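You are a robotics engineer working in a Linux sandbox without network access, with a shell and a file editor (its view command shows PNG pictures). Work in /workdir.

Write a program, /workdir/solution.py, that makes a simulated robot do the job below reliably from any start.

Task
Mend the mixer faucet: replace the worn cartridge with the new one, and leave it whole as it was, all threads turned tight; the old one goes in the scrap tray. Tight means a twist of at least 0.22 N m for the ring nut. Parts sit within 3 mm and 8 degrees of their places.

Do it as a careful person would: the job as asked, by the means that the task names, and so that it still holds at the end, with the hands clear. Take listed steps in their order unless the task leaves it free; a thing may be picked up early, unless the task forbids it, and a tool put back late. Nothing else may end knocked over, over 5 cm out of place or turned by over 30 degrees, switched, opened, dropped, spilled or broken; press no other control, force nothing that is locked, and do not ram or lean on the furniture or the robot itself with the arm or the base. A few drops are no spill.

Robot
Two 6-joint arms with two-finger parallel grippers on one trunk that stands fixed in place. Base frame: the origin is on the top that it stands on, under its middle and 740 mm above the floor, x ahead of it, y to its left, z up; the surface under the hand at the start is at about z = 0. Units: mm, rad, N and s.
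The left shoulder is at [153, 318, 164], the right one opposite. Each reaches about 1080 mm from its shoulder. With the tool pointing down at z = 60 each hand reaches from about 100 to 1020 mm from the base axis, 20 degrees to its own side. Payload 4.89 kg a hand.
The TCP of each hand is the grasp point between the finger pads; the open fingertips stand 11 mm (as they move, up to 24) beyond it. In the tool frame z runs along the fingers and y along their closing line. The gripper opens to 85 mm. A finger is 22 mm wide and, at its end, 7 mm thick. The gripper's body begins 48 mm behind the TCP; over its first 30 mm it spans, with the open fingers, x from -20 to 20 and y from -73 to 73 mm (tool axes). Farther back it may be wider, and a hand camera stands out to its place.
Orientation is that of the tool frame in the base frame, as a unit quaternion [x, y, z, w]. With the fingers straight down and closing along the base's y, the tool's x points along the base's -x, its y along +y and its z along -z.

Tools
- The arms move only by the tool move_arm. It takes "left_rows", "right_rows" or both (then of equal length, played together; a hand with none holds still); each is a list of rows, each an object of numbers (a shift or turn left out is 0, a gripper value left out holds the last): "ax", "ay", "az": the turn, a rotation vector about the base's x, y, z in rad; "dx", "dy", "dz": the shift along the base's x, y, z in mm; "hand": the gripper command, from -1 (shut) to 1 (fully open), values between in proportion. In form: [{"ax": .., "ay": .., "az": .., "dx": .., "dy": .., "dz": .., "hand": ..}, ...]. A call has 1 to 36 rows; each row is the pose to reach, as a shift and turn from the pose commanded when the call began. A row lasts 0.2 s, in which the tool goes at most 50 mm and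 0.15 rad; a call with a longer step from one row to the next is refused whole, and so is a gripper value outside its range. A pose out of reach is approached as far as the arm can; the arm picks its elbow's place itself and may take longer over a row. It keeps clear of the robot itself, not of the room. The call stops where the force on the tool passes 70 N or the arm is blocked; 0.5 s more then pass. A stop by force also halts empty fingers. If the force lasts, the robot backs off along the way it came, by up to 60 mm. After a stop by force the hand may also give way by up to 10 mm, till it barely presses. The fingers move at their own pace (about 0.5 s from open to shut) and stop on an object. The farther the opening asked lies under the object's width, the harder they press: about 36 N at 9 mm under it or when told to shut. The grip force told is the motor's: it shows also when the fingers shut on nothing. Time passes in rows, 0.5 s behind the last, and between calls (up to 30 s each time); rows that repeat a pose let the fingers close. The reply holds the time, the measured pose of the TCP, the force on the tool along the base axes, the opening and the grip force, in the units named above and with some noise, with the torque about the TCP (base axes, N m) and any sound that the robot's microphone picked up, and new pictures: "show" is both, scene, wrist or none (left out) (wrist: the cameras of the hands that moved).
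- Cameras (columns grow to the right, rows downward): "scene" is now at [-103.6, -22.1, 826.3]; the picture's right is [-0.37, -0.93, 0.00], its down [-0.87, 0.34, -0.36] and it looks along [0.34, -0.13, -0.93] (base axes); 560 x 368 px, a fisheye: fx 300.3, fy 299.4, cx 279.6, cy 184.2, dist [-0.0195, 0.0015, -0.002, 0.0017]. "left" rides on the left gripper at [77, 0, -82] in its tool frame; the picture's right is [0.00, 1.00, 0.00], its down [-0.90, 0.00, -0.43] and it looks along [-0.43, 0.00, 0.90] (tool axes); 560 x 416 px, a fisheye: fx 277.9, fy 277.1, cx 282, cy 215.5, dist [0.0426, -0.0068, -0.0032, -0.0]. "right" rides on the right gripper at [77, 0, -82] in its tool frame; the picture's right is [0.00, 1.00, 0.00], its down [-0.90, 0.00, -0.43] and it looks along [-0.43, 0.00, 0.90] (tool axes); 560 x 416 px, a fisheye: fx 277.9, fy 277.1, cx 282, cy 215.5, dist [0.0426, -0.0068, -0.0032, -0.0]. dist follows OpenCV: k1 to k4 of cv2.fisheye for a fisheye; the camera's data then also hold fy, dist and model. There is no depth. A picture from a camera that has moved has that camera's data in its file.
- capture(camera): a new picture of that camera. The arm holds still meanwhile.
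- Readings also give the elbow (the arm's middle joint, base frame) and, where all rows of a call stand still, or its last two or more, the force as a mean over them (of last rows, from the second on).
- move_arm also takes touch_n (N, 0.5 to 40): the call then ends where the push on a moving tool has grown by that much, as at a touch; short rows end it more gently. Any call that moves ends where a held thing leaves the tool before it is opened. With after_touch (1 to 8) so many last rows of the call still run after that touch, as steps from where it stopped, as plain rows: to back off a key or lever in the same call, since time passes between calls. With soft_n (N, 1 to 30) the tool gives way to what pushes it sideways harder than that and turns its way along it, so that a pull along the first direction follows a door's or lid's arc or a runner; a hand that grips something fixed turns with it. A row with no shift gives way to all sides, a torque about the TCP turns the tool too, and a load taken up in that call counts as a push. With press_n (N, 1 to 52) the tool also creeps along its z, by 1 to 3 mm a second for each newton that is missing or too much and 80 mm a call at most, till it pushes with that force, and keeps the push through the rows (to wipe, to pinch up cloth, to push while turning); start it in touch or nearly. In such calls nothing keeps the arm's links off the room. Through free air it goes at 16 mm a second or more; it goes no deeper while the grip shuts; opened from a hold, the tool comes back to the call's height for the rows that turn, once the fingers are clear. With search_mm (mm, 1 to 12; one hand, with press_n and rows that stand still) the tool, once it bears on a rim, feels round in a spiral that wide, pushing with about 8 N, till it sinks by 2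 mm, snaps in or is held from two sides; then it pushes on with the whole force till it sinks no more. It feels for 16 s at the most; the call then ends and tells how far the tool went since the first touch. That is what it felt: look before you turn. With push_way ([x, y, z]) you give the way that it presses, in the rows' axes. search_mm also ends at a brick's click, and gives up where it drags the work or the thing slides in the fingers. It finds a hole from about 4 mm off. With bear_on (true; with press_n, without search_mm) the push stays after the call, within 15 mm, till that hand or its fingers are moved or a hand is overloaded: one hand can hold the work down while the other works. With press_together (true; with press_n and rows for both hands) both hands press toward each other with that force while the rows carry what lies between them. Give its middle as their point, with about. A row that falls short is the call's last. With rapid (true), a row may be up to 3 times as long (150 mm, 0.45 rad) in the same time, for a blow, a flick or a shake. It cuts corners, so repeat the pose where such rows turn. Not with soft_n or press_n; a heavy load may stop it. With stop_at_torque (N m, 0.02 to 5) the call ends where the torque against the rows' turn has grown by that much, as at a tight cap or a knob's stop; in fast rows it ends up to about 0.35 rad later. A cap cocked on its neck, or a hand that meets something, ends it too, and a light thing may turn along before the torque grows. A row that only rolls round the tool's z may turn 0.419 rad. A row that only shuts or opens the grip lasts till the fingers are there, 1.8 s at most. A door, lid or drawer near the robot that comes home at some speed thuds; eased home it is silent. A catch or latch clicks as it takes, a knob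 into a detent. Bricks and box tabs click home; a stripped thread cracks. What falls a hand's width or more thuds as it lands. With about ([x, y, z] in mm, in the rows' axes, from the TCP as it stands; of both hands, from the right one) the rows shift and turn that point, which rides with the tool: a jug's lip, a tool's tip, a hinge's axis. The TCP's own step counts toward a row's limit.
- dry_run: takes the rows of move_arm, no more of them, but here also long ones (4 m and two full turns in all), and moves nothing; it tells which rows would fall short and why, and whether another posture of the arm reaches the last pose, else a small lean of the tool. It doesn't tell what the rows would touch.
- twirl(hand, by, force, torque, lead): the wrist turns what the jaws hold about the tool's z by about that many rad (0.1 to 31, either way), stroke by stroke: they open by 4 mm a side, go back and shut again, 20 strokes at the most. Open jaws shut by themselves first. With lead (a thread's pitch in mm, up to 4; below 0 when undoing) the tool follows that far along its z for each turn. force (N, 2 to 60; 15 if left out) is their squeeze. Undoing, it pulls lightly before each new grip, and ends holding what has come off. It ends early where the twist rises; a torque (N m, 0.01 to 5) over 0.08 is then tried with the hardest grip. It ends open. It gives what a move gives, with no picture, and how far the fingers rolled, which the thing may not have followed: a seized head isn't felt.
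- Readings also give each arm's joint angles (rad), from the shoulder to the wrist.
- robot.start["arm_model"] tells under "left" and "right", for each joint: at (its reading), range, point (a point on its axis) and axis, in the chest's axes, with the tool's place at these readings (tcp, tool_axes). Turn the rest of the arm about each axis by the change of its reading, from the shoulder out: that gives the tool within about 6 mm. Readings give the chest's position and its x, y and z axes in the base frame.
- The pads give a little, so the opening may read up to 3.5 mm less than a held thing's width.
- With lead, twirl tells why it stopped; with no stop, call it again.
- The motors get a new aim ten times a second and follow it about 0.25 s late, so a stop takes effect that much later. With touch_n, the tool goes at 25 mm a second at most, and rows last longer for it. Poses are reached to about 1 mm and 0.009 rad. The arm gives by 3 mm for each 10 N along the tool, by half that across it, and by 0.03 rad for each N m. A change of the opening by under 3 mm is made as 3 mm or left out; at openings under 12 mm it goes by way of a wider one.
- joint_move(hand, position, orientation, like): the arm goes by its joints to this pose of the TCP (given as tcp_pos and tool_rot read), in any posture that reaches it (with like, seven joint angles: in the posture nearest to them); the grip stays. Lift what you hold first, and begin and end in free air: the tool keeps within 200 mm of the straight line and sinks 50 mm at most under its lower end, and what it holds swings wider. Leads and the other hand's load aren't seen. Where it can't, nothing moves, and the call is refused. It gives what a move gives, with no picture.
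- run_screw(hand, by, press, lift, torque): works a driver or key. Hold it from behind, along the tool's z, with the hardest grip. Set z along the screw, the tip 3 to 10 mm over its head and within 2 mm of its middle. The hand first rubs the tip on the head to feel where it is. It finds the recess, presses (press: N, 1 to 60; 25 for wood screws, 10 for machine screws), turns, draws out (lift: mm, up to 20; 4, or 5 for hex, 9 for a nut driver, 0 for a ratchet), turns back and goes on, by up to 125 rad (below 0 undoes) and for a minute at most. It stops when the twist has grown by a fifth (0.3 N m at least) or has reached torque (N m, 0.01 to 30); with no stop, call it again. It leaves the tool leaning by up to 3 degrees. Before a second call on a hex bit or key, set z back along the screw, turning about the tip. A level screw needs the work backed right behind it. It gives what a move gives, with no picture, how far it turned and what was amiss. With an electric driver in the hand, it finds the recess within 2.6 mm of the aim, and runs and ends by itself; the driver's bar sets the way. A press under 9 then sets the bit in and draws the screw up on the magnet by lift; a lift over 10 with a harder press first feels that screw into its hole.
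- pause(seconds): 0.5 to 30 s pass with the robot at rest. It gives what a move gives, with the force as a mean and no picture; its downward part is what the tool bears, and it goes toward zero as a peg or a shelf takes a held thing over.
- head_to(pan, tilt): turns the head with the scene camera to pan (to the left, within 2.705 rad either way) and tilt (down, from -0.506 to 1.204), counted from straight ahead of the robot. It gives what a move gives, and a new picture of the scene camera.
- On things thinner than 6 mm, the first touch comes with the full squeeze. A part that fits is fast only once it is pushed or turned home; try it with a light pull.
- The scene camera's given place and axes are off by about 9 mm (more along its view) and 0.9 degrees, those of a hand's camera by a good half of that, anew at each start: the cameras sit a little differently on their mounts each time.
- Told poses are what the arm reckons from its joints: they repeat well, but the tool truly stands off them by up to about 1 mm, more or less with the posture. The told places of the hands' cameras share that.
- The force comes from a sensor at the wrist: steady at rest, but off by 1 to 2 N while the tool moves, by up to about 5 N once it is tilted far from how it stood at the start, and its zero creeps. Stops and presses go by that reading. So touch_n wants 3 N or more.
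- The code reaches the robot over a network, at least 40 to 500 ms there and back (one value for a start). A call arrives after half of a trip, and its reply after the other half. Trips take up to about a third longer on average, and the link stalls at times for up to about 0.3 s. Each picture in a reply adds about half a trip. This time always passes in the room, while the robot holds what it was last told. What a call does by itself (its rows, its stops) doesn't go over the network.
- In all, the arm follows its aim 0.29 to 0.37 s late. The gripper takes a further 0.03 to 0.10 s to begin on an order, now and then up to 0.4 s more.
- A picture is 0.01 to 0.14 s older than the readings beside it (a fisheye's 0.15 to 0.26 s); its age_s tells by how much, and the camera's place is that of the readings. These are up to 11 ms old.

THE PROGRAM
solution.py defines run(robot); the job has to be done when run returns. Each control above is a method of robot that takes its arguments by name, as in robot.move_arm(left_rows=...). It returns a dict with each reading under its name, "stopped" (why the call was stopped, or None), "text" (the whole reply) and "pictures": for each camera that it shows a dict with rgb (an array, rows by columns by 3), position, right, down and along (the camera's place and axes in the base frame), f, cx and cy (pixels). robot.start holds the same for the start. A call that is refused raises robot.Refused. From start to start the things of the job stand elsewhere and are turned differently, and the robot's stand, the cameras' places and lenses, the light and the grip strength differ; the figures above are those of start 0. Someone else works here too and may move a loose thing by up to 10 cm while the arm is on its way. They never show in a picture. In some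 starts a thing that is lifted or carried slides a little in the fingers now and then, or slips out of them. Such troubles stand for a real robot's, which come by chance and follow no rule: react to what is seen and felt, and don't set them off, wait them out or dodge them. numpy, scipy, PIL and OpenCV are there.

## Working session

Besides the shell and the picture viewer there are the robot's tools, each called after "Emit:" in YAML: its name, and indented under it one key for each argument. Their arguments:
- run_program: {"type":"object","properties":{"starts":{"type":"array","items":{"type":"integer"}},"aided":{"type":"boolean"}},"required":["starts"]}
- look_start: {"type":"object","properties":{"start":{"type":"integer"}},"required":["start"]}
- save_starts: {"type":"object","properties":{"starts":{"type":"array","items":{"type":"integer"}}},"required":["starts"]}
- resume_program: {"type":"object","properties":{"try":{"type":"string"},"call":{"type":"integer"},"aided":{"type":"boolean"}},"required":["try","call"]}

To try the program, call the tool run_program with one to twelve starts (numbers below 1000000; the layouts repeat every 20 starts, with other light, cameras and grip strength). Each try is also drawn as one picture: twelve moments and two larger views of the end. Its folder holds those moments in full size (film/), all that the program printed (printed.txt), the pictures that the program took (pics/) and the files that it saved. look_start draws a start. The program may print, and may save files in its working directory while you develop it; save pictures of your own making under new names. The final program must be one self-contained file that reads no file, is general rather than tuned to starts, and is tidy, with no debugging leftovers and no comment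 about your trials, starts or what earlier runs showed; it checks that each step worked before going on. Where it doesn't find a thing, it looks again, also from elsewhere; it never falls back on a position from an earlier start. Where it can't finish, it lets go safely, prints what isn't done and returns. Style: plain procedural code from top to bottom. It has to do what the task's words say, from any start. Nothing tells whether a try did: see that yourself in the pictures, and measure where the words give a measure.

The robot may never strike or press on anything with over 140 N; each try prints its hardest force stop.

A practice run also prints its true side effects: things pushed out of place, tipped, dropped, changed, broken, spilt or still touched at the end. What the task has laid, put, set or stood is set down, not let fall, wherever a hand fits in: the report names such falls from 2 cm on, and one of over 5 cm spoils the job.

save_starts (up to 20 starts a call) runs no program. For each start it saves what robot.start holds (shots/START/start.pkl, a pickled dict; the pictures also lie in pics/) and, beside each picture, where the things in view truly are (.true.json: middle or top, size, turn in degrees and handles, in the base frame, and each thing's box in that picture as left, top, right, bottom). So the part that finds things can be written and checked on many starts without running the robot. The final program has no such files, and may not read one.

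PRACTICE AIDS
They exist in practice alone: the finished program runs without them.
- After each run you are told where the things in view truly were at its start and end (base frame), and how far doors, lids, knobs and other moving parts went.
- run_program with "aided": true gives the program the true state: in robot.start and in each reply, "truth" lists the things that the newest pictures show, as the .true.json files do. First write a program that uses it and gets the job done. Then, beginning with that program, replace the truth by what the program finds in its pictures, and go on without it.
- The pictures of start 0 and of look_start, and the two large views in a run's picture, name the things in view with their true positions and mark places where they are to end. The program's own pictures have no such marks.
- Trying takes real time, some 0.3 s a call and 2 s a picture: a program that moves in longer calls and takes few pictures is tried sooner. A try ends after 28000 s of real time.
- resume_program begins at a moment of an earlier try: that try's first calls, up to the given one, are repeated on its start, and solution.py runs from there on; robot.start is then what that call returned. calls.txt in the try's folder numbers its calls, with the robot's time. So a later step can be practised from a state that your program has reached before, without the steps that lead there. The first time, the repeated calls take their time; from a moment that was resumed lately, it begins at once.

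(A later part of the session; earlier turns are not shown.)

```bash
cd /workdir && cat src/const.py src/base.py
```

```text
"""Changes the cartridge of a mixer faucet. Lengths are in mm, angles in rad, forces in N, torques in N m.

The lever, the dome, the ring nut and the worn cartridge come off in this order; the new cartridge goes in and the other
parts go back on. Loose parts are found with the hand camera before each grip, and a step that goes wrong is done again.

The right hand does the work; the left one only helps to turn a fallen lever over.
A pose of the right hand is x, y, z, yaw and tilt, where the tilt is about the line along which the fingers close.
"""
import math
from collections import namedtuple
from functools import lru_cache

import cv2
import numpy as np
from scipy import ndimage
from scipy.optimize import least_squares
from scipy.spatial import cKDTree
from scipy.spatial.transform import Rotation

# The robot.
DOWN = Rotation.from_quat([0.0, 1.0, 0.0, 0.0])
ARM_GIVE = np.array([0.15, 0.15, 0.3])
SHOULDER_Z = 164.0
UPPER_ARM = 425.0
FOREARM = 392.0
ELBOW_RADIUS = 65.0
WRIST_RADIUS = 58.0
WRIST_LENGTH = 100.0
WRIST_OFFSET = 127.0
HAND_LENGTH = 242.0
WRIST_RANGE = 2.9
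STROKE = 5.2
FINGERTIP_ROW = 255
LONGEST_SLIDE = 22.0
CAMERA_PLACE = (77, 0, -82)

# The hand's bulk as balls in the tool frame (x, y, z, radius); a finger's y and z count from its pad and its tip.
FINGER_BALLS = [(-7.5, 3.5, -3.5, 3.5), (0, 3.5, -3.5, 3.5), (7.5, 3.5, -3.5, 3.5), (-6.5, 4.5, -15, 4.5),
                (6.5, 4.5, -15, 4.5), (-5, 6, -28, 6), (5, 6, -28, 6), (0, 10, -42, 11), (0, 17, -58, 15)]
HAND_BALLS = [(0, -48, -66, 24), (0, 0, -68, 20), (0, 48, -66, 24), (0, 0, -100, 42), (0, 0, -170, 50), (77, 0, -90, 28)]

# Where the hands go. The table stands against a wall in front, and a hand's width from one on the right.
WALL_GAP = 95.0
WALL_MARGIN = 12.0
LOWEST_CARRY_Z = 160.0
HOVER_Z = 200.0
CARRY_Z = 235.0
TALL = 270.0
LOOKOUT_Z = 420.0
LOOKOUTS = [(440, -200, 0), (260, -170, 0), (240, 130, 0), (480, 150, math.pi), (600, -100, 0), (300, -280, math.pi),
            (240, 170, math.pi)]
LEFT_PARKING = [(480, 600, 450), (300, 790, 450), (-20, 790, 450)]
LEFT_WAITING = (560, 300, 470)
HANDOVER = (540, -150, 450)
TIPPING_HEIGHT = 16.0
TIPPING_TILTS = (-math.pi / 6, math.pi / 3)

# The faucet in its own frame: the origin is on the table under its axis, the spout points along -x.
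# The spout's box is its range in x, y and z; the dots are the red and the blue one on the lever's head.
BOARD_SIZE = (120.0, 170.0)
BOARD_TOP = 18.0
SCREWS = np.array([[45.0, 70.0, 19.8], [45.0, -70.0, 19.8], [-45.0, -70.0, 19.8], [-45.0, 70.0, 19.8]])
SPOUT_BOX = ((-128, 0), (-16, 16), (56, 91))
FAUCET_TOP = 170.0
DOTS = np.array([[-0.8, 7.0, FAUCET_TOP], [-0.8, -7.0, FAUCET_TOP]])
THREAD_PITCH = 1.5
TIGHT_TORQUE = 0.42
TRAY_SIZE = (100.0, 140.0)
TRAY_FLOOR = 4.0
TRAY_RIM = 22.0

# A part's shape is an outline (radius, height) that is turned about its axis, and boxes (x from, x to, half width,
# z from, z to); each band and box has a material. The stances are the ways in which it can rest on the table.
Shape = namedtuple("Shape", "outline boxes materials stances")
CARTRIDGE_OUTLINE = [(0, 0), (17.5, 0), (17.5, 3), (17.5, 8), (17.5, 37), (12, 37), (12, 53), (0, 53)]
CARTRIDGE_BOXES = [(-6, 6, 4.5, 53, 72), (-2.3, 2.3, 20, 30, 34)]
SHAPES = {
    "lever": Shape([(0, 0), (23, 0), (23, 24.7), (0, 24.7)], [(-98, -60, 9.8, 16, 23), (-60, -20, 11.2, 16, 23)],
                   ["chrome"] * 5, ["upright", "inverted", "left side", "right side"]),
    "dome": Shape([(25, 0), (27, 0), (27, 22), (16.5, 38), (14, 38), (25, 21), (25, 0)], [],
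                  ["chrome"] * 6, ["upright", "inverted", "lying", "on its cone"]),
    "ring nut": Shape([(21, 0), (24, 0), (24, 16.4), (12.5, 16.4), (12.5, 13), (21, 13), (21, 0)], [],
                      ["brass"] * 6, ["upright", "inverted", "lying"]),
    "worn cartridge": Shape(CARTRIDGE_OUTLINE, CARTRIDGE_BOXES, ["beige"] * 7 + [None, "beige"], ["upright", "lying"]),
    "new cartridge": Shape(CARTRIDGE_OUTLINE, CARTRIDGE_BOXES, ["blue", "blue", None] + ["blue"] * 4 + ["brass", "blue"],
                           ["upright", "lying"]),
}
STANCES = {stance: Rotation.from_euler("xy", angles, degrees=True) for stance, angles in {
    "upright": (0, 0), "inverted": (180, 0), "lying": (0, -90), "on its cone": (0, -123),
    "left side": (90, -8), "right side": (-90, -8)}.items()}

# How a part goes on the faucet: its foot's height when seated and when it first meets the faucet, the height over its
# foot at which it is held and its width there, the opening with which the fingertips bear on its top, the height
# over the seat above which it is caught on an edge, and the forces that guide it in and that push it home.
Fit = namedtuple("Fit", "seat entry hold width probe caught guide home")
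FITS = {
    "lever": Fit(seat=145.3, entry=162, hold=12.5, width=45.5, probe=0, caught=7, guide=10, home=25),
    "dome": Fit(seat=105.0, entry=162, hold=12.5, width=53.6, probe=27, caught=14, guide=12, home=46),
    "ring nut": Fit(seat=112.6, entry=162, hold=12.0, width=47.4, probe=32, caught=12, guide=5, home=0),
    "worn cartridge": Fit(seat=90.0, entry=127, hold=49.0, width=23.9, probe=0, caught=15, guide=15, home=0),
    "new cartridge": Fit(seat=90.0, entry=127, hold=65.0, width=10.5, probe=0, caught=15, guide=15, home=25),
}

# A part at rest: x and y of its middle, the height of what it rests on, its yaw and its stance.
Thing = namedtuple("Thing", "name x y floor yaw stance")
# The hand on a thing: the hand's yaw and tilt, the point that it holds (from the floor under the thing's middle), the
# width there, the opening on the way in, and whether this is the usual grip, which the later steps count on.
Grip = namedtuple("Grip", "thing yaw tilt point width gap usual")

# How well a part's outline must match the picture for it to be worth a closer look, taken as found, and beyond doubt.
MAYBE, LIKELY, SURE = 0.3, 0.4, 0.65
TRIES = 12
STATE = {}


class Mishap(Exception):
    """A step did not work."""


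# ---------------------------------------------------------------- the hands' motions

def command(name, **arguments):
    try:
        reply = getattr(STATE["robot"], name)(**arguments)
    except STATE["robot"].Refused as refusal:
        raise Mishap("the robot refused a move (%s)" % refusal) from refusal
    if "right_tcp_pos" in reply:
        STATE["reply"] = reply
    return reply


def reading(name, hand="right"):
    return np.array(STATE["reply"][hand + "_" + name], float)


def orientation(yaw, tilt):
    return Rotation.from_euler("ZY", [yaw, tilt]) * DOWN


def near_angle(angle, reference, period=2 * math.pi):
    return angle + period * round((reference - angle) / period)


def here():
    """The measured pose of the right hand. The yaw counts whole turns of the wrist."""
    axes = Rotation.from_quat(reading("tool_rot")).as_matrix()
    joints = reading("joint angles")
    yaw = near_angle(math.atan2(-axes[0, 1], axes[1, 1]), joints[0] - joints[6])
    tilt = math.atan2(-(axes[0, 2] * math.cos(yaw) + axes[1, 2] * math.sin(yaw)), -axes[2, 2])
    return np.array([*reading("tcp_pos"), yaw, tilt])


def at_height(pose, z):
    return np.array([pose[0], pose[1], z, pose[3], pose[4]])


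def arm_base(hand):
    start = STATE["robot"].start
    return np.add(start["arm_model"][hand]["point"][0][:2], start["chest position"][:2])


def wrist_middle(place):
    """The yaw at which the wrist is in the middle of its range, with the hand over this place."""
    x, y = place[:2] - arm_base("right")
    return math.atan2(y, x) - math.asin(min(1.0, WRIST_OFFSET / math.hypot(x, y)))


def hand_yaws(place, yaw=0.0, period=math.pi / 12):
    """The yaws, a period apart, that the wrist allows over this place; the nearest to its present one first."""
    middle, present = wrist_middle(place), here()[3]
    yaws = near_angle(yaw, middle, period) + period * np.arange(-12, 13)
    allowed = (np.abs(yaws - middle) < min(WRIST_RANGE, 2.0 + period / 2)) | (yaws == yaws[12])
    return sorted(yaws[allowed], key=lambda value: abs(value - present))


def row(shift=(0, 0, 0), turn=(0, 0, 0), opening=None):
    values = dict(zip(("dx", "dy", "dz", "ax", "ay", "az"), map(float, (*shift, *turn))))
    if opening is not None:
        values["hand"] = float(np.clip(opening / 42.5 - 1, -1, 1))
    return values


def steps_through(waypoints, step, turn_step):
    poses = [here()]
    for point in waypoints:
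        first, change = poses[-1], np.subtract(point, poses[-1])
        count = math.ceil(max(np.linalg.norm(change[:3]) / step, np.linalg.norm(change[3:]) / turn_step) - 0.02)
        poses += [first + change * k / count for k in range(1, count + 1)]
    return poses[1:] + [np.array(waypoints[-1], float)]


def rows_through(poses, opening=None):
    origin, back = reading("tcp_pos"), Rotation.from_quat(reading("tool_rot")).inv()
    rows, last = [], np.zeros(3)
    for pose in poses:
        turn = (orientation(pose[3], pose[4]) * back).as_rotvec()
        other = turn * (1 - 2 * math.pi / max(np.linalg.norm(turn), 1e-9))
        last = turn if np.linalg.norm(turn - last) <= np.linalg.norm(other - last) else other
        rows.append(row(pose[:3] - origin, last, opening))
    return rows


def move(*waypoints, opening=None, step=40.0, **options):
    """Goes through these poses in straight lines; False if the hand was stopped or fell short."""
    poses = steps_through(waypoints, step, 0.125)
    while poses:
        count = 36 if len(poses) <= 36 else 30
        reply = command("move_arm", right_rows=rows_through(poses[:count], opening), **options)
        if reply["stopped"] or "out of reach" in reply["text"]:
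            return False
        poses = poses[count:]
    return True


def wrist_points(pose):
    """The middles of the wrist's three housings, from the hand to the forearm."""
    along = orientation(pose[3], pose[4]).apply([0, 0, 1])
    first = pose[:3] - HAND_LENGTH * along
    left = np.array([-math.sin(wrist_middle(first)), math.cos(wrist_middle(first)), 0])
    inward = np.cross(left, along)
    second = first + WRIST_LENGTH * inward / np.linalg.norm(inward)
    return np.array([first, second, second - WRIST_OFFSET * left])


def elbow_room(pose):
    """How far the forearm stays from the wall on the right: the elbow swings back when the hand is high and near."""
    first, _, last = wrist_points(pose)
    heading, base = wrist_middle(first), arm_base("right")
    out, up = (last[:2] - base) @ (math.cos(heading), math.sin(heading)), last[2] - SHOULDER_Z
    span = math.hypot(out, up)
    bend = math.acos(min(1.0, (UPPER_ARM ** 2 + span ** 2 - FOREARM ** 2) / (2 * UPPER_ARM * span)))
    elbow_y = base[1] + UPPER_ARM * math.cos(math.atan2(up, out) + bend) * math.sin(heading)
    return min(elbow_y, last[1]) - ELBOW_RADIUS - STATE["walls"][1]


def wall_room(pose):
    balls = np.array(HAND_BALLS)
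    hand = pose[0] + orientation(pose[3], pose[4]).apply(balls[:, :3])[:, 0] + balls[:, 3]
    return min(STATE["walls"][0] - max(*hand, *(wrist_points(pose)[:, 0] + WRIST_RADIUS)), elbow_room(pose))


def lifted(pose, z):
    """The pose at this height, or lower where the elbow would come too near the wall."""
    while z - 5 > max(pose[2], LOWEST_CARRY_Z) and elbow_room(at_height(pose, z)) < WALL_MARGIN + 5:
        z -= 5
    return at_height(pose, z)


def reachable(*waypoints):
    """Whether the arm can go through these poses, clear of the walls and of the places where it was blocked before."""
    poses = steps_through(waypoints, 30.0, 0.3)
    if min(map(wall_room, poses)) < min(WALL_MARGIN, wall_room(here()) - 3):
        return False
    for place in STATE["blocked"]:
        if min(math.dist(pose[:3], place) for pose in poses) < min(40, math.dist(here()[:3], place) - 3):
            return False
    return "fall short" not in command("dry_run", right_rows=rows_through(steps_through(waypoints, 400.0, 1.0)))["text"]


def within_wrist_range(pose):
    middle = wrist_middle(pose)
    return np.array([*pose[:3], np.clip(pose[3], middle - WRIST_RANGE, middle + WRIST_RANGE), pose[4]])


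def leg(start, goal):
    """Up, across and down, over anything tall; the hand turns in the middle part of the way."""
    room = cKDTree(STATE["tall"][:, :2]).query(np.linspace(start[:2], goal[:2], 21))[0]
    passes_tall = room.min() < np.clip(min(room[0], room[-1]) - 3, 8, 70) and math.dist(start[:2], goal[:2]) > 90
    level = TALL + 80 if passes_tall else CARRY_Z
    first, last = lifted(start, max(level, start[2])), lifted(goal, max(level, goal[2]))
    third = np.array([*(last[:3] - first[:3]) / 3, 0, 0])
    return [first, within_wrist_range(first + third), within_wrist_range(last - third), last, goal]


def route(goal):
    """A way that the arm can go, straight to the goal or by the first lookout; None if there is none."""
    start, goal = here(), np.array(goal, float)
    arrival, departure = (within_wrist_range(np.array([*LOOKOUTS[0][:2], CARRY_Z, *pose[3:]])) for pose in (start, goal))
    for way in (leg(start, goal), leg(start, arrival)[:-1] + leg(departure, goal)):
        if reachable(*way):
            return way
    return None


def travel(goal, opening=None):
    way = route(goal)
    if way is None:
        raise Mishap("the arm does not reach there")
    if not move(*way, opening=opening):
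        if "blocked" in STATE["reply"]["text"]:
            STATE["blocked"].append(here()[:3])
        raise Mishap("the hand was stopped on its way, or lost what it held")


def rise(z):
    """Goes straight up to this height, also where losing touch with a part ends the first call."""
    goal = lifted(here(), z)
    for _ in range(2):
        if here()[2] < goal[2] - 3:
            move(goal)


def descend(z, touch=6.0):
    """Goes straight down to this height; False if it met something on the way."""
    return move(at_height(here(), z), step=5.0, touch_n=touch)


def nudge(shift):
    command("move_arm", right_rows=[row(shift)] * 2)


def ease():
    """Lets the arm's aim follow the force on the hand, so that it no longer pushes."""
    force = reading("contact_force")
    if np.linalg.norm(force) > 3:
        nudge(force * ARM_GIVE)


def press(force, **options):
    command("move_arm", right_rows=[row()] * 10, press_n=force, **options)


def push(force):
    """Bears down with this force, or till a snap is heard, by aiming as much lower as the arm gives."""
    for _ in range(4):
        missing = force - reading("contact_force")[2]
        if missing > 3 and "snap" not in STATE["reply"]["text"]:
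            move(at_height(here(), here()[2] - missing * ARM_GIVE[2]), step=1.5)


def roll(angle, climb=0.0, step=0.15, **options):
    count = max(1, math.ceil(abs(angle) / step))
    rows = [row((0, 0, climb * k / count), (0, 0, angle * k / count)) for k in range(1, count + 1)]
    return not command("move_arm", right_rows=rows, **options)["stopped"]


def set_fingers(opening):
    command("move_arm", right_rows=[row(opening=opening)])


def spread(width):
    return min(width + 22, 80)


def holds(width, hand="right"):
    return abs(reading("opening", hand) - width) < 2.7


def squeeze(width):
    """Grips a thing of this width; False if the fingers find something else."""
    set_fingers(width - 10)
    ease()
    return holds(width)


def finger_reach(opening):
    """How far the fingertips stand beyond the TCP."""
    return math.sqrt(57.15 ** 2 - (opening / 2 - 5.6) ** 2) - 32.7


def pose_around(point, yaw, tilt, width):
    """The hand's pose with the fingertips 10 mm beyond this point."""
    return np.array([*(point - orientation(yaw, tilt).apply([0, 0, finger_reach(width) - 10])), yaw, tilt])


def move_left(place, rotation=DOWN, opening=None):
    shift = place - reading("tcp_pos", "left")
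    turn = (rotation * Rotation.from_quat(reading("tool_rot", "left")).inv()).as_rotvec()
    count = math.ceil(max(np.linalg.norm(shift) / 45, np.linalg.norm(turn) / 0.135, 1))
    rows = [row(shift * k / count, turn * k / count, opening) for k in (*range(1, count + 1), count)]
    if command("move_arm", left_rows=rows)["stopped"]:
        raise Mishap("the left hand was stopped, or lost what it held")


def park_left_hand():
    for place in [(*reading("tcp_pos", "left")[:2], LEFT_PARKING[0][2]), *LEFT_PARKING]:
        move_left(place)
```

```bash
cd /workdir && cat src/vis.py src/shape.py src/room.py
```

```text
# ---------------------------------------------------------------- pictures

def make_view(picture):
    """A picture with its camera's pose, and its colours as log ratios of red and blue to green."""
    rgb = cv2.GaussianBlur(np.asarray(picture["rgb"], np.float32), (0, 0), 0.6) + 4
    colour = np.dstack([np.log(rgb[..., 0] / rgb[..., 1]), np.log(rgb[..., 2] / rgb[..., 1]), np.log(rgb.mean(2))])
    axes = np.array([picture["right"], picture["down"], picture["along"]], float).T
    return {"colour": colour, "axes": Rotation.from_matrix(axes), "place": np.array(picture["position"], float),
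            "focal": np.array([picture["f"], picture["fy"]]), "centre": np.array([picture["cx"], picture["cy"]]),
            "dist": np.array(picture["dist"], float)}


def camera_pose(view, mount=None):
    mount = STATE["mount"] if mount is None else mount
    return view["place"] + view["axes"].apply(mount[:3]), view["axes"] * Rotation.from_rotvec(mount[3:])


def project(view, points, mount=None):
    place, axes = camera_pose(view, mount)
    local = (np.asarray(points, float) - place) @ axes.as_matrix()
    radius = np.hypot(local[..., 0], local[..., 1]) + 1e-9
    angle = np.arctan2(radius, local[..., 2])
    bent = angle * np.polyval([*view["dist"][::-1], 1.0], np.minimum(angle, 1.3) ** 2)
    return view["centre"] + view["focal"] * local[..., :2] * (bent / radius)[..., None]


def sample(view, points):
    """Red, blue and brightness at these points, each counted from the table's; black where the picture ends.

    If the view comes with an earlier one from the same place, whatever has not changed since looks like the table.
    """
    pixels = project(view, points).astype(np.float32)
    flat = pixels if pixels.ndim == 3 else pixels.reshape(1, -1, 2)
    values = cv2.remap(view["colour"], flat[..., 0], flat[..., 1], cv2.INTER_LINEAR, borderMode=cv2.BORDER_REPLICATE)
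    height, width = view["colour"].shape[:2]
    inside = (pixels > 0).all(-1) & (pixels[..., 0] < width - 1) & (pixels[..., 1] < height - 1)
    values = values.reshape(pixels.shape[:-1] + (3,)) - STATE["table colour"]
    if "earlier" in view:
        values *= ramp(np.abs(values - sample(view["earlier"], points)) @ (1, 1, 0.5), 0.08, 0.16)[..., None]
    values[~inside] = (0.0, 0.0, -3.0)
    return values


def grid(centre, half, cell, z):
    steps = np.arange(-half, half + cell / 2, cell)
    x, y = np.meshgrid(centre[0] + steps, centre[1] + steps, indexing="ij")
    return np.dstack([x, y, np.full_like(x, z)])


def turned(points, yaw):
    return np.asarray(points, float) @ Rotation.from_euler("z", yaw).as_matrix().T


def ramp(values, low, high):
    return np.clip((values - low) / (high - low), 0, 1).astype(np.float32)


def likeness(colour, kind):
    """How much each sample looks like a material, from 0 to 1."""
    red, blue, light = colour[..., 0], colour[..., 1], colour[..., 2]
    lit = ramp(light, -1.35, -1.05)
    if kind == "table":
        return lit * ramp(np.hypot(red, blue), 0.16, 0.10) * ramp(light, 0.75, 0.6)
    if kind == "wood":
        return lit * ramp(red - blue, 0.35, 0.5) * ramp(red, 0.8, 0.65) * ramp(blue, -0.6, -0.45)
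    if kind == "tray":
        return lit * ramp(red, 0.5, 0.7) * ramp(blue, -0.3, -0.15)
    if kind == "blue":
        return lit * ramp(blue - red, 0.25, 0.5) * ramp(blue, 0.2, 0.35)
    pale = lit * ramp(red - blue, 0.47, 0.4)
    if kind == "chrome":
        return pale * ramp(red, 0.08, 0.16) * ramp(red, 0.5, 0.4) * ramp(blue, -0.12, -0.04) * ramp(blue, 0.35, 0.25)
    if kind == "beige":
        return pale * ramp(red, 0.1, 0.18) * ramp(blue, -0.25, -0.17) * ramp(blue, 0.13, 0.07)
    glare = ramp(light, 0.28, 0.4) * ramp(blue, 0.14, 0.08)
    return lit * ramp(red + 0.35 * blue, 0.32, 0.24) * np.maximum(ramp(blue, -0.2, -0.4), glare)


def table_colour(views):
    """The commonest colour on the top in front of the robot."""
    STATE["table colour"] = np.zeros(3, np.float32)
    values = np.concatenate([sample(view, grid((320, -100), 240, 6, 0)).reshape(-1, 3) for view in views])
    values = values[values[:, 2] > 3.5]
    counts, red, blue = np.histogram2d(values[:, 0], values[:, 1], 100, [[-1, 1], [-1, 1]])
    i, j = np.unravel_index(ndimage.gaussian_filter(counts, 1).argmax(), counts.shape)
    return np.median(values[np.hypot(values[:, 0] - red[i], values[:, 1] - blue[j]) < 0.08], axis=0)


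def find_walls(views):
    """The x of the wall in front and the y of the one on the right, from where the bare table ends."""
    points = grid((500, -400), 450, 5, 0)
    bare = np.max([likeness(sample(view, points), "table") for view in views], axis=0) > 0.5
    patches = ndimage.label(ndimage.binary_opening(bare, iterations=2))[0]
    x, y, _ = np.where((patches == np.bincount(patches[patches > 0], minlength=2).argmax())[..., None], points, 0).T
    return np.percentile(x.max(1), 70), np.percentile(y.min(0), 30) - WALL_GAP


def best_rectangle(inside, outside, points, size):
    """Score, centre and yaw of the rectangle that `inside` fills and `outside` borders; its short side is along yaw."""
    cell = points[1, 0, 0] - points[0, 0, 0]
    patch = grid((0, 0), cell * math.ceil((math.hypot(*size) / 2 + 25) / cell), cell, 0)
    best = (-1.0, None, None)
    for yaw in np.radians(np.arange(-90, 90, 3)):
        edge = (np.abs(turned(patch, -yaw)[..., :2]) - np.array(size) / 2).max(-1)
        fill, border = ramp(edge, cell / 2, -cell / 2), ((edge > 0) & (edge < 14)).astype(np.float32)
        score = (cv2.filter2D(inside, -1, fill / fill.sum() - 0.5 * border / border.sum())
                 * cv2.filter2D(outside, -1, border / border.sum()))
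        index = np.unravel_index(score.argmax(), score.shape)
        if score[index] > best[0]:
            best = (float(score[index]), points[index][:2], yaw)
    return best


def spots(values, points, radius, count=1):
    """The strongest round spots of this radius in a map, as (contrast, place)."""
    cell = points[1, 0, 0] - points[0, 0, 0]
    core = cv2.GaussianBlur(values, (0, 0), 0.45 * radius / cell)
    reach = round(1.75 * radius / cell)
    ring = np.zeros((2 * reach + 1,) * 2, np.uint8)
    cv2.circle(ring, (reach, reach), reach, 1)
    contrast = core - cv2.dilate(cv2.GaussianBlur(values, (0, 0), 0.25 * radius / cell), ring)
    found = []
    for _ in range(count):
        index = np.unravel_index(contrast.argmax(), contrast.shape)
        strength, place = float(contrast[index]), points[index]
        for _ in range(3):
            distance = np.linalg.norm(points - place, axis=-1)
            rim = np.median(values[(distance > 1.4 * radius) & (distance < 2 * radius)])
            weight = ramp(values, rim + 0.3 * max(strength, 0.01), rim + 0.7 * max(strength, 0.01))
            weight = weight * (distance < 1.4 * radius) + 1e-9 * (distance < cell)
            place = (points * weight[..., None]).sum((0, 1)) / weight.sum()
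        contrast[np.linalg.norm(points - points[index], axis=-1) < 2 * radius] = -9
        found.append((strength, place))
    return found


def find_dots(view, centre, z, reach):
    """The places of the red and the blue dot on the lever's head, or None."""
    points = grid(centre, reach + 16, 0.5, z)
    colour = sample(view, points)
    warmth = np.ascontiguousarray(colour[..., 0] - colour[..., 1])
    pairs = [(min(a, b), red, blue) for a, red in spots(np.ascontiguousarray(colour[..., 0]), points, 3.0, 3)
             for b, blue in spots(-warmth, points, 3.0, 3)
             if min(a, b) > 0.12 and abs(np.linalg.norm(red - blue) - math.dist(*DOTS)) < 2.5]
    return max(pairs, key=lambda pair: pair[0])[1:] if pairs else None


def dots_yaw(dots):
    """The yaw of a lever with its dots at these places."""
    across = dots[0] - dots[1]
    return math.atan2(-across[0], across[1])


def find_board(views):
    points = grid((330, 0), 480, 4, BOARD_TOP)
    colours = [sample(view, points) for view in views]
    wood = np.max([likeness(colour, "wood") for colour in colours], axis=0)
    table = np.max([likeness(colour, "table") for colour in colours], axis=0)
    score, centre, yaw = best_rectangle(wood * (1 - table), table, points, BOARD_SIZE)
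    return np.array([*centre, yaw]) if score > 0.3 else None


def board_marks(view, faucet):
    """Pixels of the board's screws (0 to 3) and of the lever's dots (4, 5), as far as they show."""
    marks = {}
    for k, screw in enumerate(turned(SCREWS, faucet[2])):
        points = grid(faucet[:2] + screw[:2], 22, 0.5, screw[2])
        colour = sample(view, points)
        strength, place = spots(np.ascontiguousarray(colour[..., 1] - colour[..., 0]), points, 4.5)[0]
        if strength > 0.15:
            marks[k] = project(view, place)
    dots = find_dots(view, faucet[:2], FAUCET_TOP, 25)
    if dots is not None:
        marks[4], marks[5] = project(view, dots[0]), project(view, dots[1])
    return marks


def fit_faucet(views, faucet):
    """The camera's error on its mount and the faucet's x, y and yaw, from its marks seen from several sides."""
    marks = [board_marks(view, faucet) for view in views]

    def misfit(values):
        points = turned([*SCREWS, *(DOTS + values[9:])], values[8]) + [values[6], values[7], 0]
        errors = [project(view, points[k], values[:6]) - pixel
                  for view, seen in zip(views, marks) for k, pixel in seen.items()]
        return np.concatenate([*errors, values[:3] / 30, values[3:6] / 0.04, values[9:] / 2])

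    if sum(map(len, marks)) < 9:
        raise Mishap("the faucet was not seen well enough")
    fit = least_squares(misfit, [0] * 6 + [*faucet, 0, 0, 0], loss="soft_l1", f_scale=0.5, x_scale="jac")
    if np.median(np.abs(fit.fun[:-9])) > 1:
        raise Mishap("the pictures of the faucet do not agree")
    return fit.x[:6], fit.x[6:9]


def find_tray(views):
    points = grid((330, -50), 450, 3, 14)
    colours = [sample(view, points) for view in views]
    red = np.max([likeness(colour, "tray") for colour in colours], axis=0)
    score, centre, yaw = best_rectangle(red, 1 - red, points, TRAY_SIZE)
    return np.array([*centre, yaw]) if score > 0.45 else None


# ---------------------------------------------------------------- the parts' shapes

@lru_cache
def faces(name):
    """The part's surface as quadrangles, and the material of each."""
    shape = SHAPES[name]
    ring = np.array([[math.cos(angle), math.sin(angle), 0] for angle in np.linspace(0, 2 * math.pi, 33)])
    circles = [radius * ring + [0, 0, z] for radius, z in shape.outline]
    bands = [np.stack([low[:-1], low[1:], high[1:], high[:-1]], axis=1) for low, high in zip(circles, circles[1:])]
    for x0, x1, half, z0, z1 in shape.boxes:
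        low, high = (np.array([[x0, -half, z], [x1, -half, z], [x1, half, z], [x0, half, z]], float) for z in (z0, z1))
        sides = np.stack([low, np.roll(low, -1, 0), np.roll(high, -1, 0), high], axis=1)
        bands.append(np.concatenate([sides, [low[::-1], high]]))
    return np.concatenate(bands), np.repeat(shape.materials, [len(band) for band in bands])


@lru_cache
def surface(name):
    """Points all over the part."""
    u, v = np.meshgrid(np.linspace(0, 1, 11), np.linspace(0, 1, 11))
    weights = np.stack([(1 - u) * (1 - v), u * (1 - v), u * v, (1 - u) * v], axis=-1).reshape(-1, 4)
    points = (weights @ faces(name)[0]).reshape(-1, 3)
    return points[np.unique(np.round(points / 1.5), axis=0, return_index=True)[1]]


def height_of(name):
    return faces(name)[0][..., 2].max()


def diameter_of(name):
    return 2 * max(radius for radius, _ in SHAPES[name].outline)


def is_round(thing):
    return thing.stance in ("upright", "inverted") and thing.name not in ("lever", "new cartridge")


def in_room(thing, points):
    """Points of the part's own frame in the base frame."""
    stance, middle = STANCES[thing.stance].as_matrix(), [0, 0, height_of(thing.name) / 2]
    lowest = ((faces(thing.name)[0] - middle) @ stance.T)[..., 2].min()
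    return turned(np.subtract(points, middle) @ stance.T, thing.yaw) + [thing.x, thing.y, thing.floor - lowest]


def floor_at(place):
    """The height of what a thing at this place rests on: the board, the tray or the table."""
    for pose, size, top in ((STATE["faucet"], BOARD_SIZE, BOARD_TOP), (STATE["tray"], TRAY_SIZE, TRAY_FLOOR)):
        offset = turned([place[0] - pose[0], place[1] - pose[1], 0], -pose[2])
        if (2 * np.abs(offset[:2]) < size).all():
            return top
    return 0.0


def draw(view, thing, kinds, half, cell, z):
    """The part as this view would show it on the plane z: 0 background, 1 unknown, from 2 on the kinds of material.

    Metal that mirrors the table is unknown.
    """
    quads, materials = in_room(thing, faces(thing.name)[0]), faces(thing.name)[1]
    eye = camera_pose(view)[0]
    rays = quads.mean(1) - eye
    distances = np.linalg.norm(rays, axis=1)
    normals = np.cross(quads[:, 2] - quads[:, 0], quads[:, 3] - quads[:, 1])
    facing = (rays * normals).sum(1) / (normals ** 2).sum(1)
    mirrors_table = (rays[:, 2] - 2 * normals[:, 2] * facing) / distances < -0.5
    labels = np.ones(len(quads), int)
    for k, kind in enumerate(kinds):
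        labels[(materials == kind) & ~(mirrors_table & (kind in ("chrome", "brass")))] = k + 2
    flat = eye[:2] + (quads - eye)[..., :2] * (z - eye[2]) / (quads - eye)[..., 2:]
    corners = np.round((flat - [thing.x, thing.y] + half)[..., ::-1] * 16 / cell).astype(np.int32)
    image = np.zeros((round(2 * half / cell) + 1,) * 2, np.uint8)
    for k in np.argsort(-distances):
        if facing[k] < 0:
            cv2.fillConvexPoly(image, corners[k], int(labels[k]), cv2.LINE_8, 4)
    return image


def fit_shape(view, thing, turns, reach, cell):
    """Turns the part by each of these angles and slides it over the picture; gives the best (score, thing)."""
    kinds = list(dict.fromkeys(kind for kind in SHAPES[thing.name].materials if kind))
    half, z = 120 if thing.name == "lever" else 64, thing.floor + 20
    colour = sample(view, grid((thing.x, thing.y), half + reach, cell, z))
    maps = [likeness(colour, kind) for kind in kinds]
    best = (-1.0, thing)
    for turn in turns:
        posed = thing._replace(yaw=thing.yaw + turn)
        labels = draw(view, posed, kinds, half, cell, z)
        scores, weights = [], []
        for k, values in enumerate(maps):
            inside = labels == k + 2
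            distance = cv2.distanceTransform(np.uint8(~inside), cv2.DIST_L2, 3) * cell
            border = np.select([inside, labels == 1, distance < 4, distance < 14], [0, 0.15, 2, 0.5])
            hits, spill = (cv2.matchTemplate(values, np.float32(mask), cv2.TM_CCORR) for mask in (inside, border))
            scores.append(hits / (inside.sum() + spill + 1))
            weights.append(math.sqrt(inside.sum() + 1))
        score = np.average(scores, axis=0, weights=weights)
        i, j = np.unravel_index(score.argmax(), score.shape)
        if score[i, j] > best[0]:
            best = (float(score[i, j]), posed._replace(x=thing.x + i * cell - reach, y=thing.y + j * cell - reach))
    return best


def recognise(view, name, place):
    """The best (score, thing) for this part within a few cm of the place."""
    found = []
    for stance in SHAPES[name].stances:
        thing = Thing(name, place[0], place[1], floor_at(place), 0.0, stance)
        turns = np.zeros(1) if is_round(thing) else np.arange(-15, 15) * math.pi / 15
        thing = fit_shape(view, thing, turns, 50 if name == "lever" else 30, 2.0)[1]
        thing = thing._replace(floor=floor_at((thing.x, thing.y)))
        if name == "new cartridge" and stance == "upright":
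            thing = fit_shape(view, thing, turns[8:23], 4, 0.5)[1]
        found.append(fit_shape(view, thing, turns[np.abs(turns) < 0.7] / 5, 6, 1.0))
    thing = max(found, key=lambda pair: pair[0])[1]
    score, thing = fit_shape(view, thing, [0] if is_round(thing) else np.arange(-2, 3) * 0.012, 2, 0.5)
    if name == "lever" and thing.stance in ("upright", "inverted"):
        dots = find_dots(view, (thing.x, thing.y), thing.floor + height_of(name), 6)
        if dots is None:
            return score, thing._replace(stance="inverted")
        x, y, _ = np.mean(dots, axis=0) - turned(DOTS.mean(0), thing.yaw)
        return score, thing._replace(x=x, y=y, stance="upright")
    return score, thing


# ---------------------------------------------------------------- room on the table

def block(x_range, y_range, z_range, pose, cell=4):
    """Columns (x, y, bottom, top) that fill a box given in the frame of a thing at pose (x, y, yaw)."""
    x, y = np.meshgrid(*(np.linspace(*span, math.ceil((span[1] - span[0]) / cell) + 1) for span in (x_range, y_range)))
    places = turned(np.c_[x.ravel(), y.ravel(), np.zeros(x.size)], pose[2])[:, :2] + pose[:2]
    return np.c_[places, np.tile(z_range, (x.size, 1))]


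def part_columns(thing):
    points = in_room(thing, surface(thing.name))
    points = points[np.argsort(-points[:, 2])]
    points = points[np.unique(np.round(points[:, :2] / 3), axis=0, return_index=True)[1]]
    return np.insert(points, 2, thing.floor, axis=1)


def loose_columns(skip):
    return [part_columns(thing) for name, thing in STATE["loose"].items() if name != skip]


def fixed_columns():
    """The board, the faucet and the tray's rim."""
    faucet, (board_x, board_y), (tray_x, tray_y) = STATE["faucet"], np.divide(BOARD_SIZE, 2), np.divide(TRAY_SIZE, 2)
    body = block((-28, 28), (-28, 28), (0, FAUCET_TOP), faucet)
    columns = [block((-board_x, board_x), (-board_y, board_y), (0, BOARD_TOP), faucet), block(*SPOUT_BOX, faucet),
               body[np.linalg.norm(body[:, :2] - faucet[:2], axis=1) < 29]]
    if "lever" in STATE["untouched"]:
        columns.append(block((-100, 0), (-12, 12), (FAUCET_TOP - 10, FAUCET_TOP), faucet))
    for yaw, along, across in ((0, tray_x, tray_y), (math.pi / 2, tray_y, tray_x)):
        for turn in (yaw, yaw + math.pi):
            columns.append(block((along - 3, along), (-across, across), (0, TRAY_RIM), STATE["tray"] + (0, 0, turn)))
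    return np.concatenate(columns)


def robot_columns():
    """The feet of the arms, and the trunk's foot with the plate that stands out over it."""
    feet = [block((-85, 85), (-85, 85), (0, TALL), (*arm_base(hand), 0), 10) for hand in ("left", "right")]
    trunk = [block((-40, 40), (-40, 40), (0, TALL), (0, 0, 0), 10), block((40, 66), (-26, 26), (0, 110), (0, 0, 0))]
    return np.concatenate(feet + trunk)


def tall_columns(views):
    """Whatever is not bare table in any view, and does not belong to the job, counts as tall."""
    points = grid((350, -50), 520, 5, 0)
    colours = [sample(view, points) for view in views]
    bare = np.max([likeness(colour, kind) for colour in colours for kind in ("table", "tray", "blue")], axis=0) > 0.5
    places = points[::2, ::2, :2][ndimage.binary_opening(~bare, iterations=2)[::2, ::2]]
    places = places[cKDTree(fixed_columns()[:, :2]).query(places)[0] > 25]
    return np.concatenate([np.c_[places, np.tile((0, TALL), (len(places), 1))], robot_columns()])


def all_columns(skip):
    return np.concatenate([fixed_columns(), *loose_columns(skip), STATE["tall"]])


def clearance(pose, opening, columns, more_balls=()):
    """The least distance from the columns to the hand, to the gap between its fingertips and to any more balls."""
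    fingers = [(x, side * (opening / 2 + out), finger_reach(opening) + z, radius)
               for side in (-1, 1) for x, out, z, radius in FINGER_BALLS]
    gap = [(x, y, finger_reach(opening) - 4, 4) for x in (-6, 6) for y in np.linspace(-opening / 2, opening / 2, 9)]
    balls = np.array([*fingers, *gap, *HAND_BALLS])
    balls[:, :3] = orientation(pose[3], pose[4]).apply(balls[:, :3]) + pose[:3]
    x, y, z, radius = np.array([*balls, *more_balls]).T[..., None]
    squares = (x - columns[:, 0]) ** 2 + (y - columns[:, 1]) ** 2 + (z - np.clip(z, columns[:, 2], columns[:, 3])) ** 2
    return (np.sqrt(squares.min(1, initial=1e6)) - radius[:, 0]).min()


def best_pose(poses, rooms, costs):
    """The index of the best pose that the arm can reach, or None. Room counts for a pose, its cost against it."""
    rooms, poses = np.array(rooms), np.array(poses)
    merits = rooms + 15 * (rooms > 1) - costs - 0.5 * np.abs(poses[:, 3] - here()[3])
    open_poses = rooms > -12
    while open_poses.any():
        best = np.where(open_poses, merits, -math.inf).argmax()
        if route(poses[best]):
            return best
        open_poses &= (np.abs(poses - poses[best]) > (40, 40, 40, 0.2, 0.2)).any(1)
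    return None


def free_spots(thing):
    """Places where this part can rest with room for the hand around it; roomy ones near the faucet come first."""
    faucet = STATE["faucet"]
    places = grid((420, -130), 300, 10, 0).reshape(-1, 3)[:, :2]
    reach = np.linalg.norm(places - arm_base("right"), axis=1)
    places = places[(reach > 300) & (reach < 720) & (places[:, 0] > 180)]
    places = places[[floor_at(place) == 0 for place in places]]
    outline = part_columns(thing._replace(x=0, y=0, yaw=faucet[2]))[::5, :2]
    columns = np.concatenate([all_columns(thing.name), *STATE["taken"]])
    room = np.full(len(places), 70.0)
    for low, high, margin in ((0, 50, 0), (50, math.inf, 35)):
        tree = cKDTree(columns[(columns[:, 3] >= low) & (columns[:, 3] < high), :2])
        room = np.minimum(room, tree.query(places[:, None] + outline[None])[0].min(1) - margin)
    order = np.argsort(0.1 * np.linalg.norm(places - faucet[:2], axis=1) - room)
    if room.max() < 20:
        raise Mishap("there is no free room for the " + thing.name)
    return places[order[room[order] >= 20]]
```

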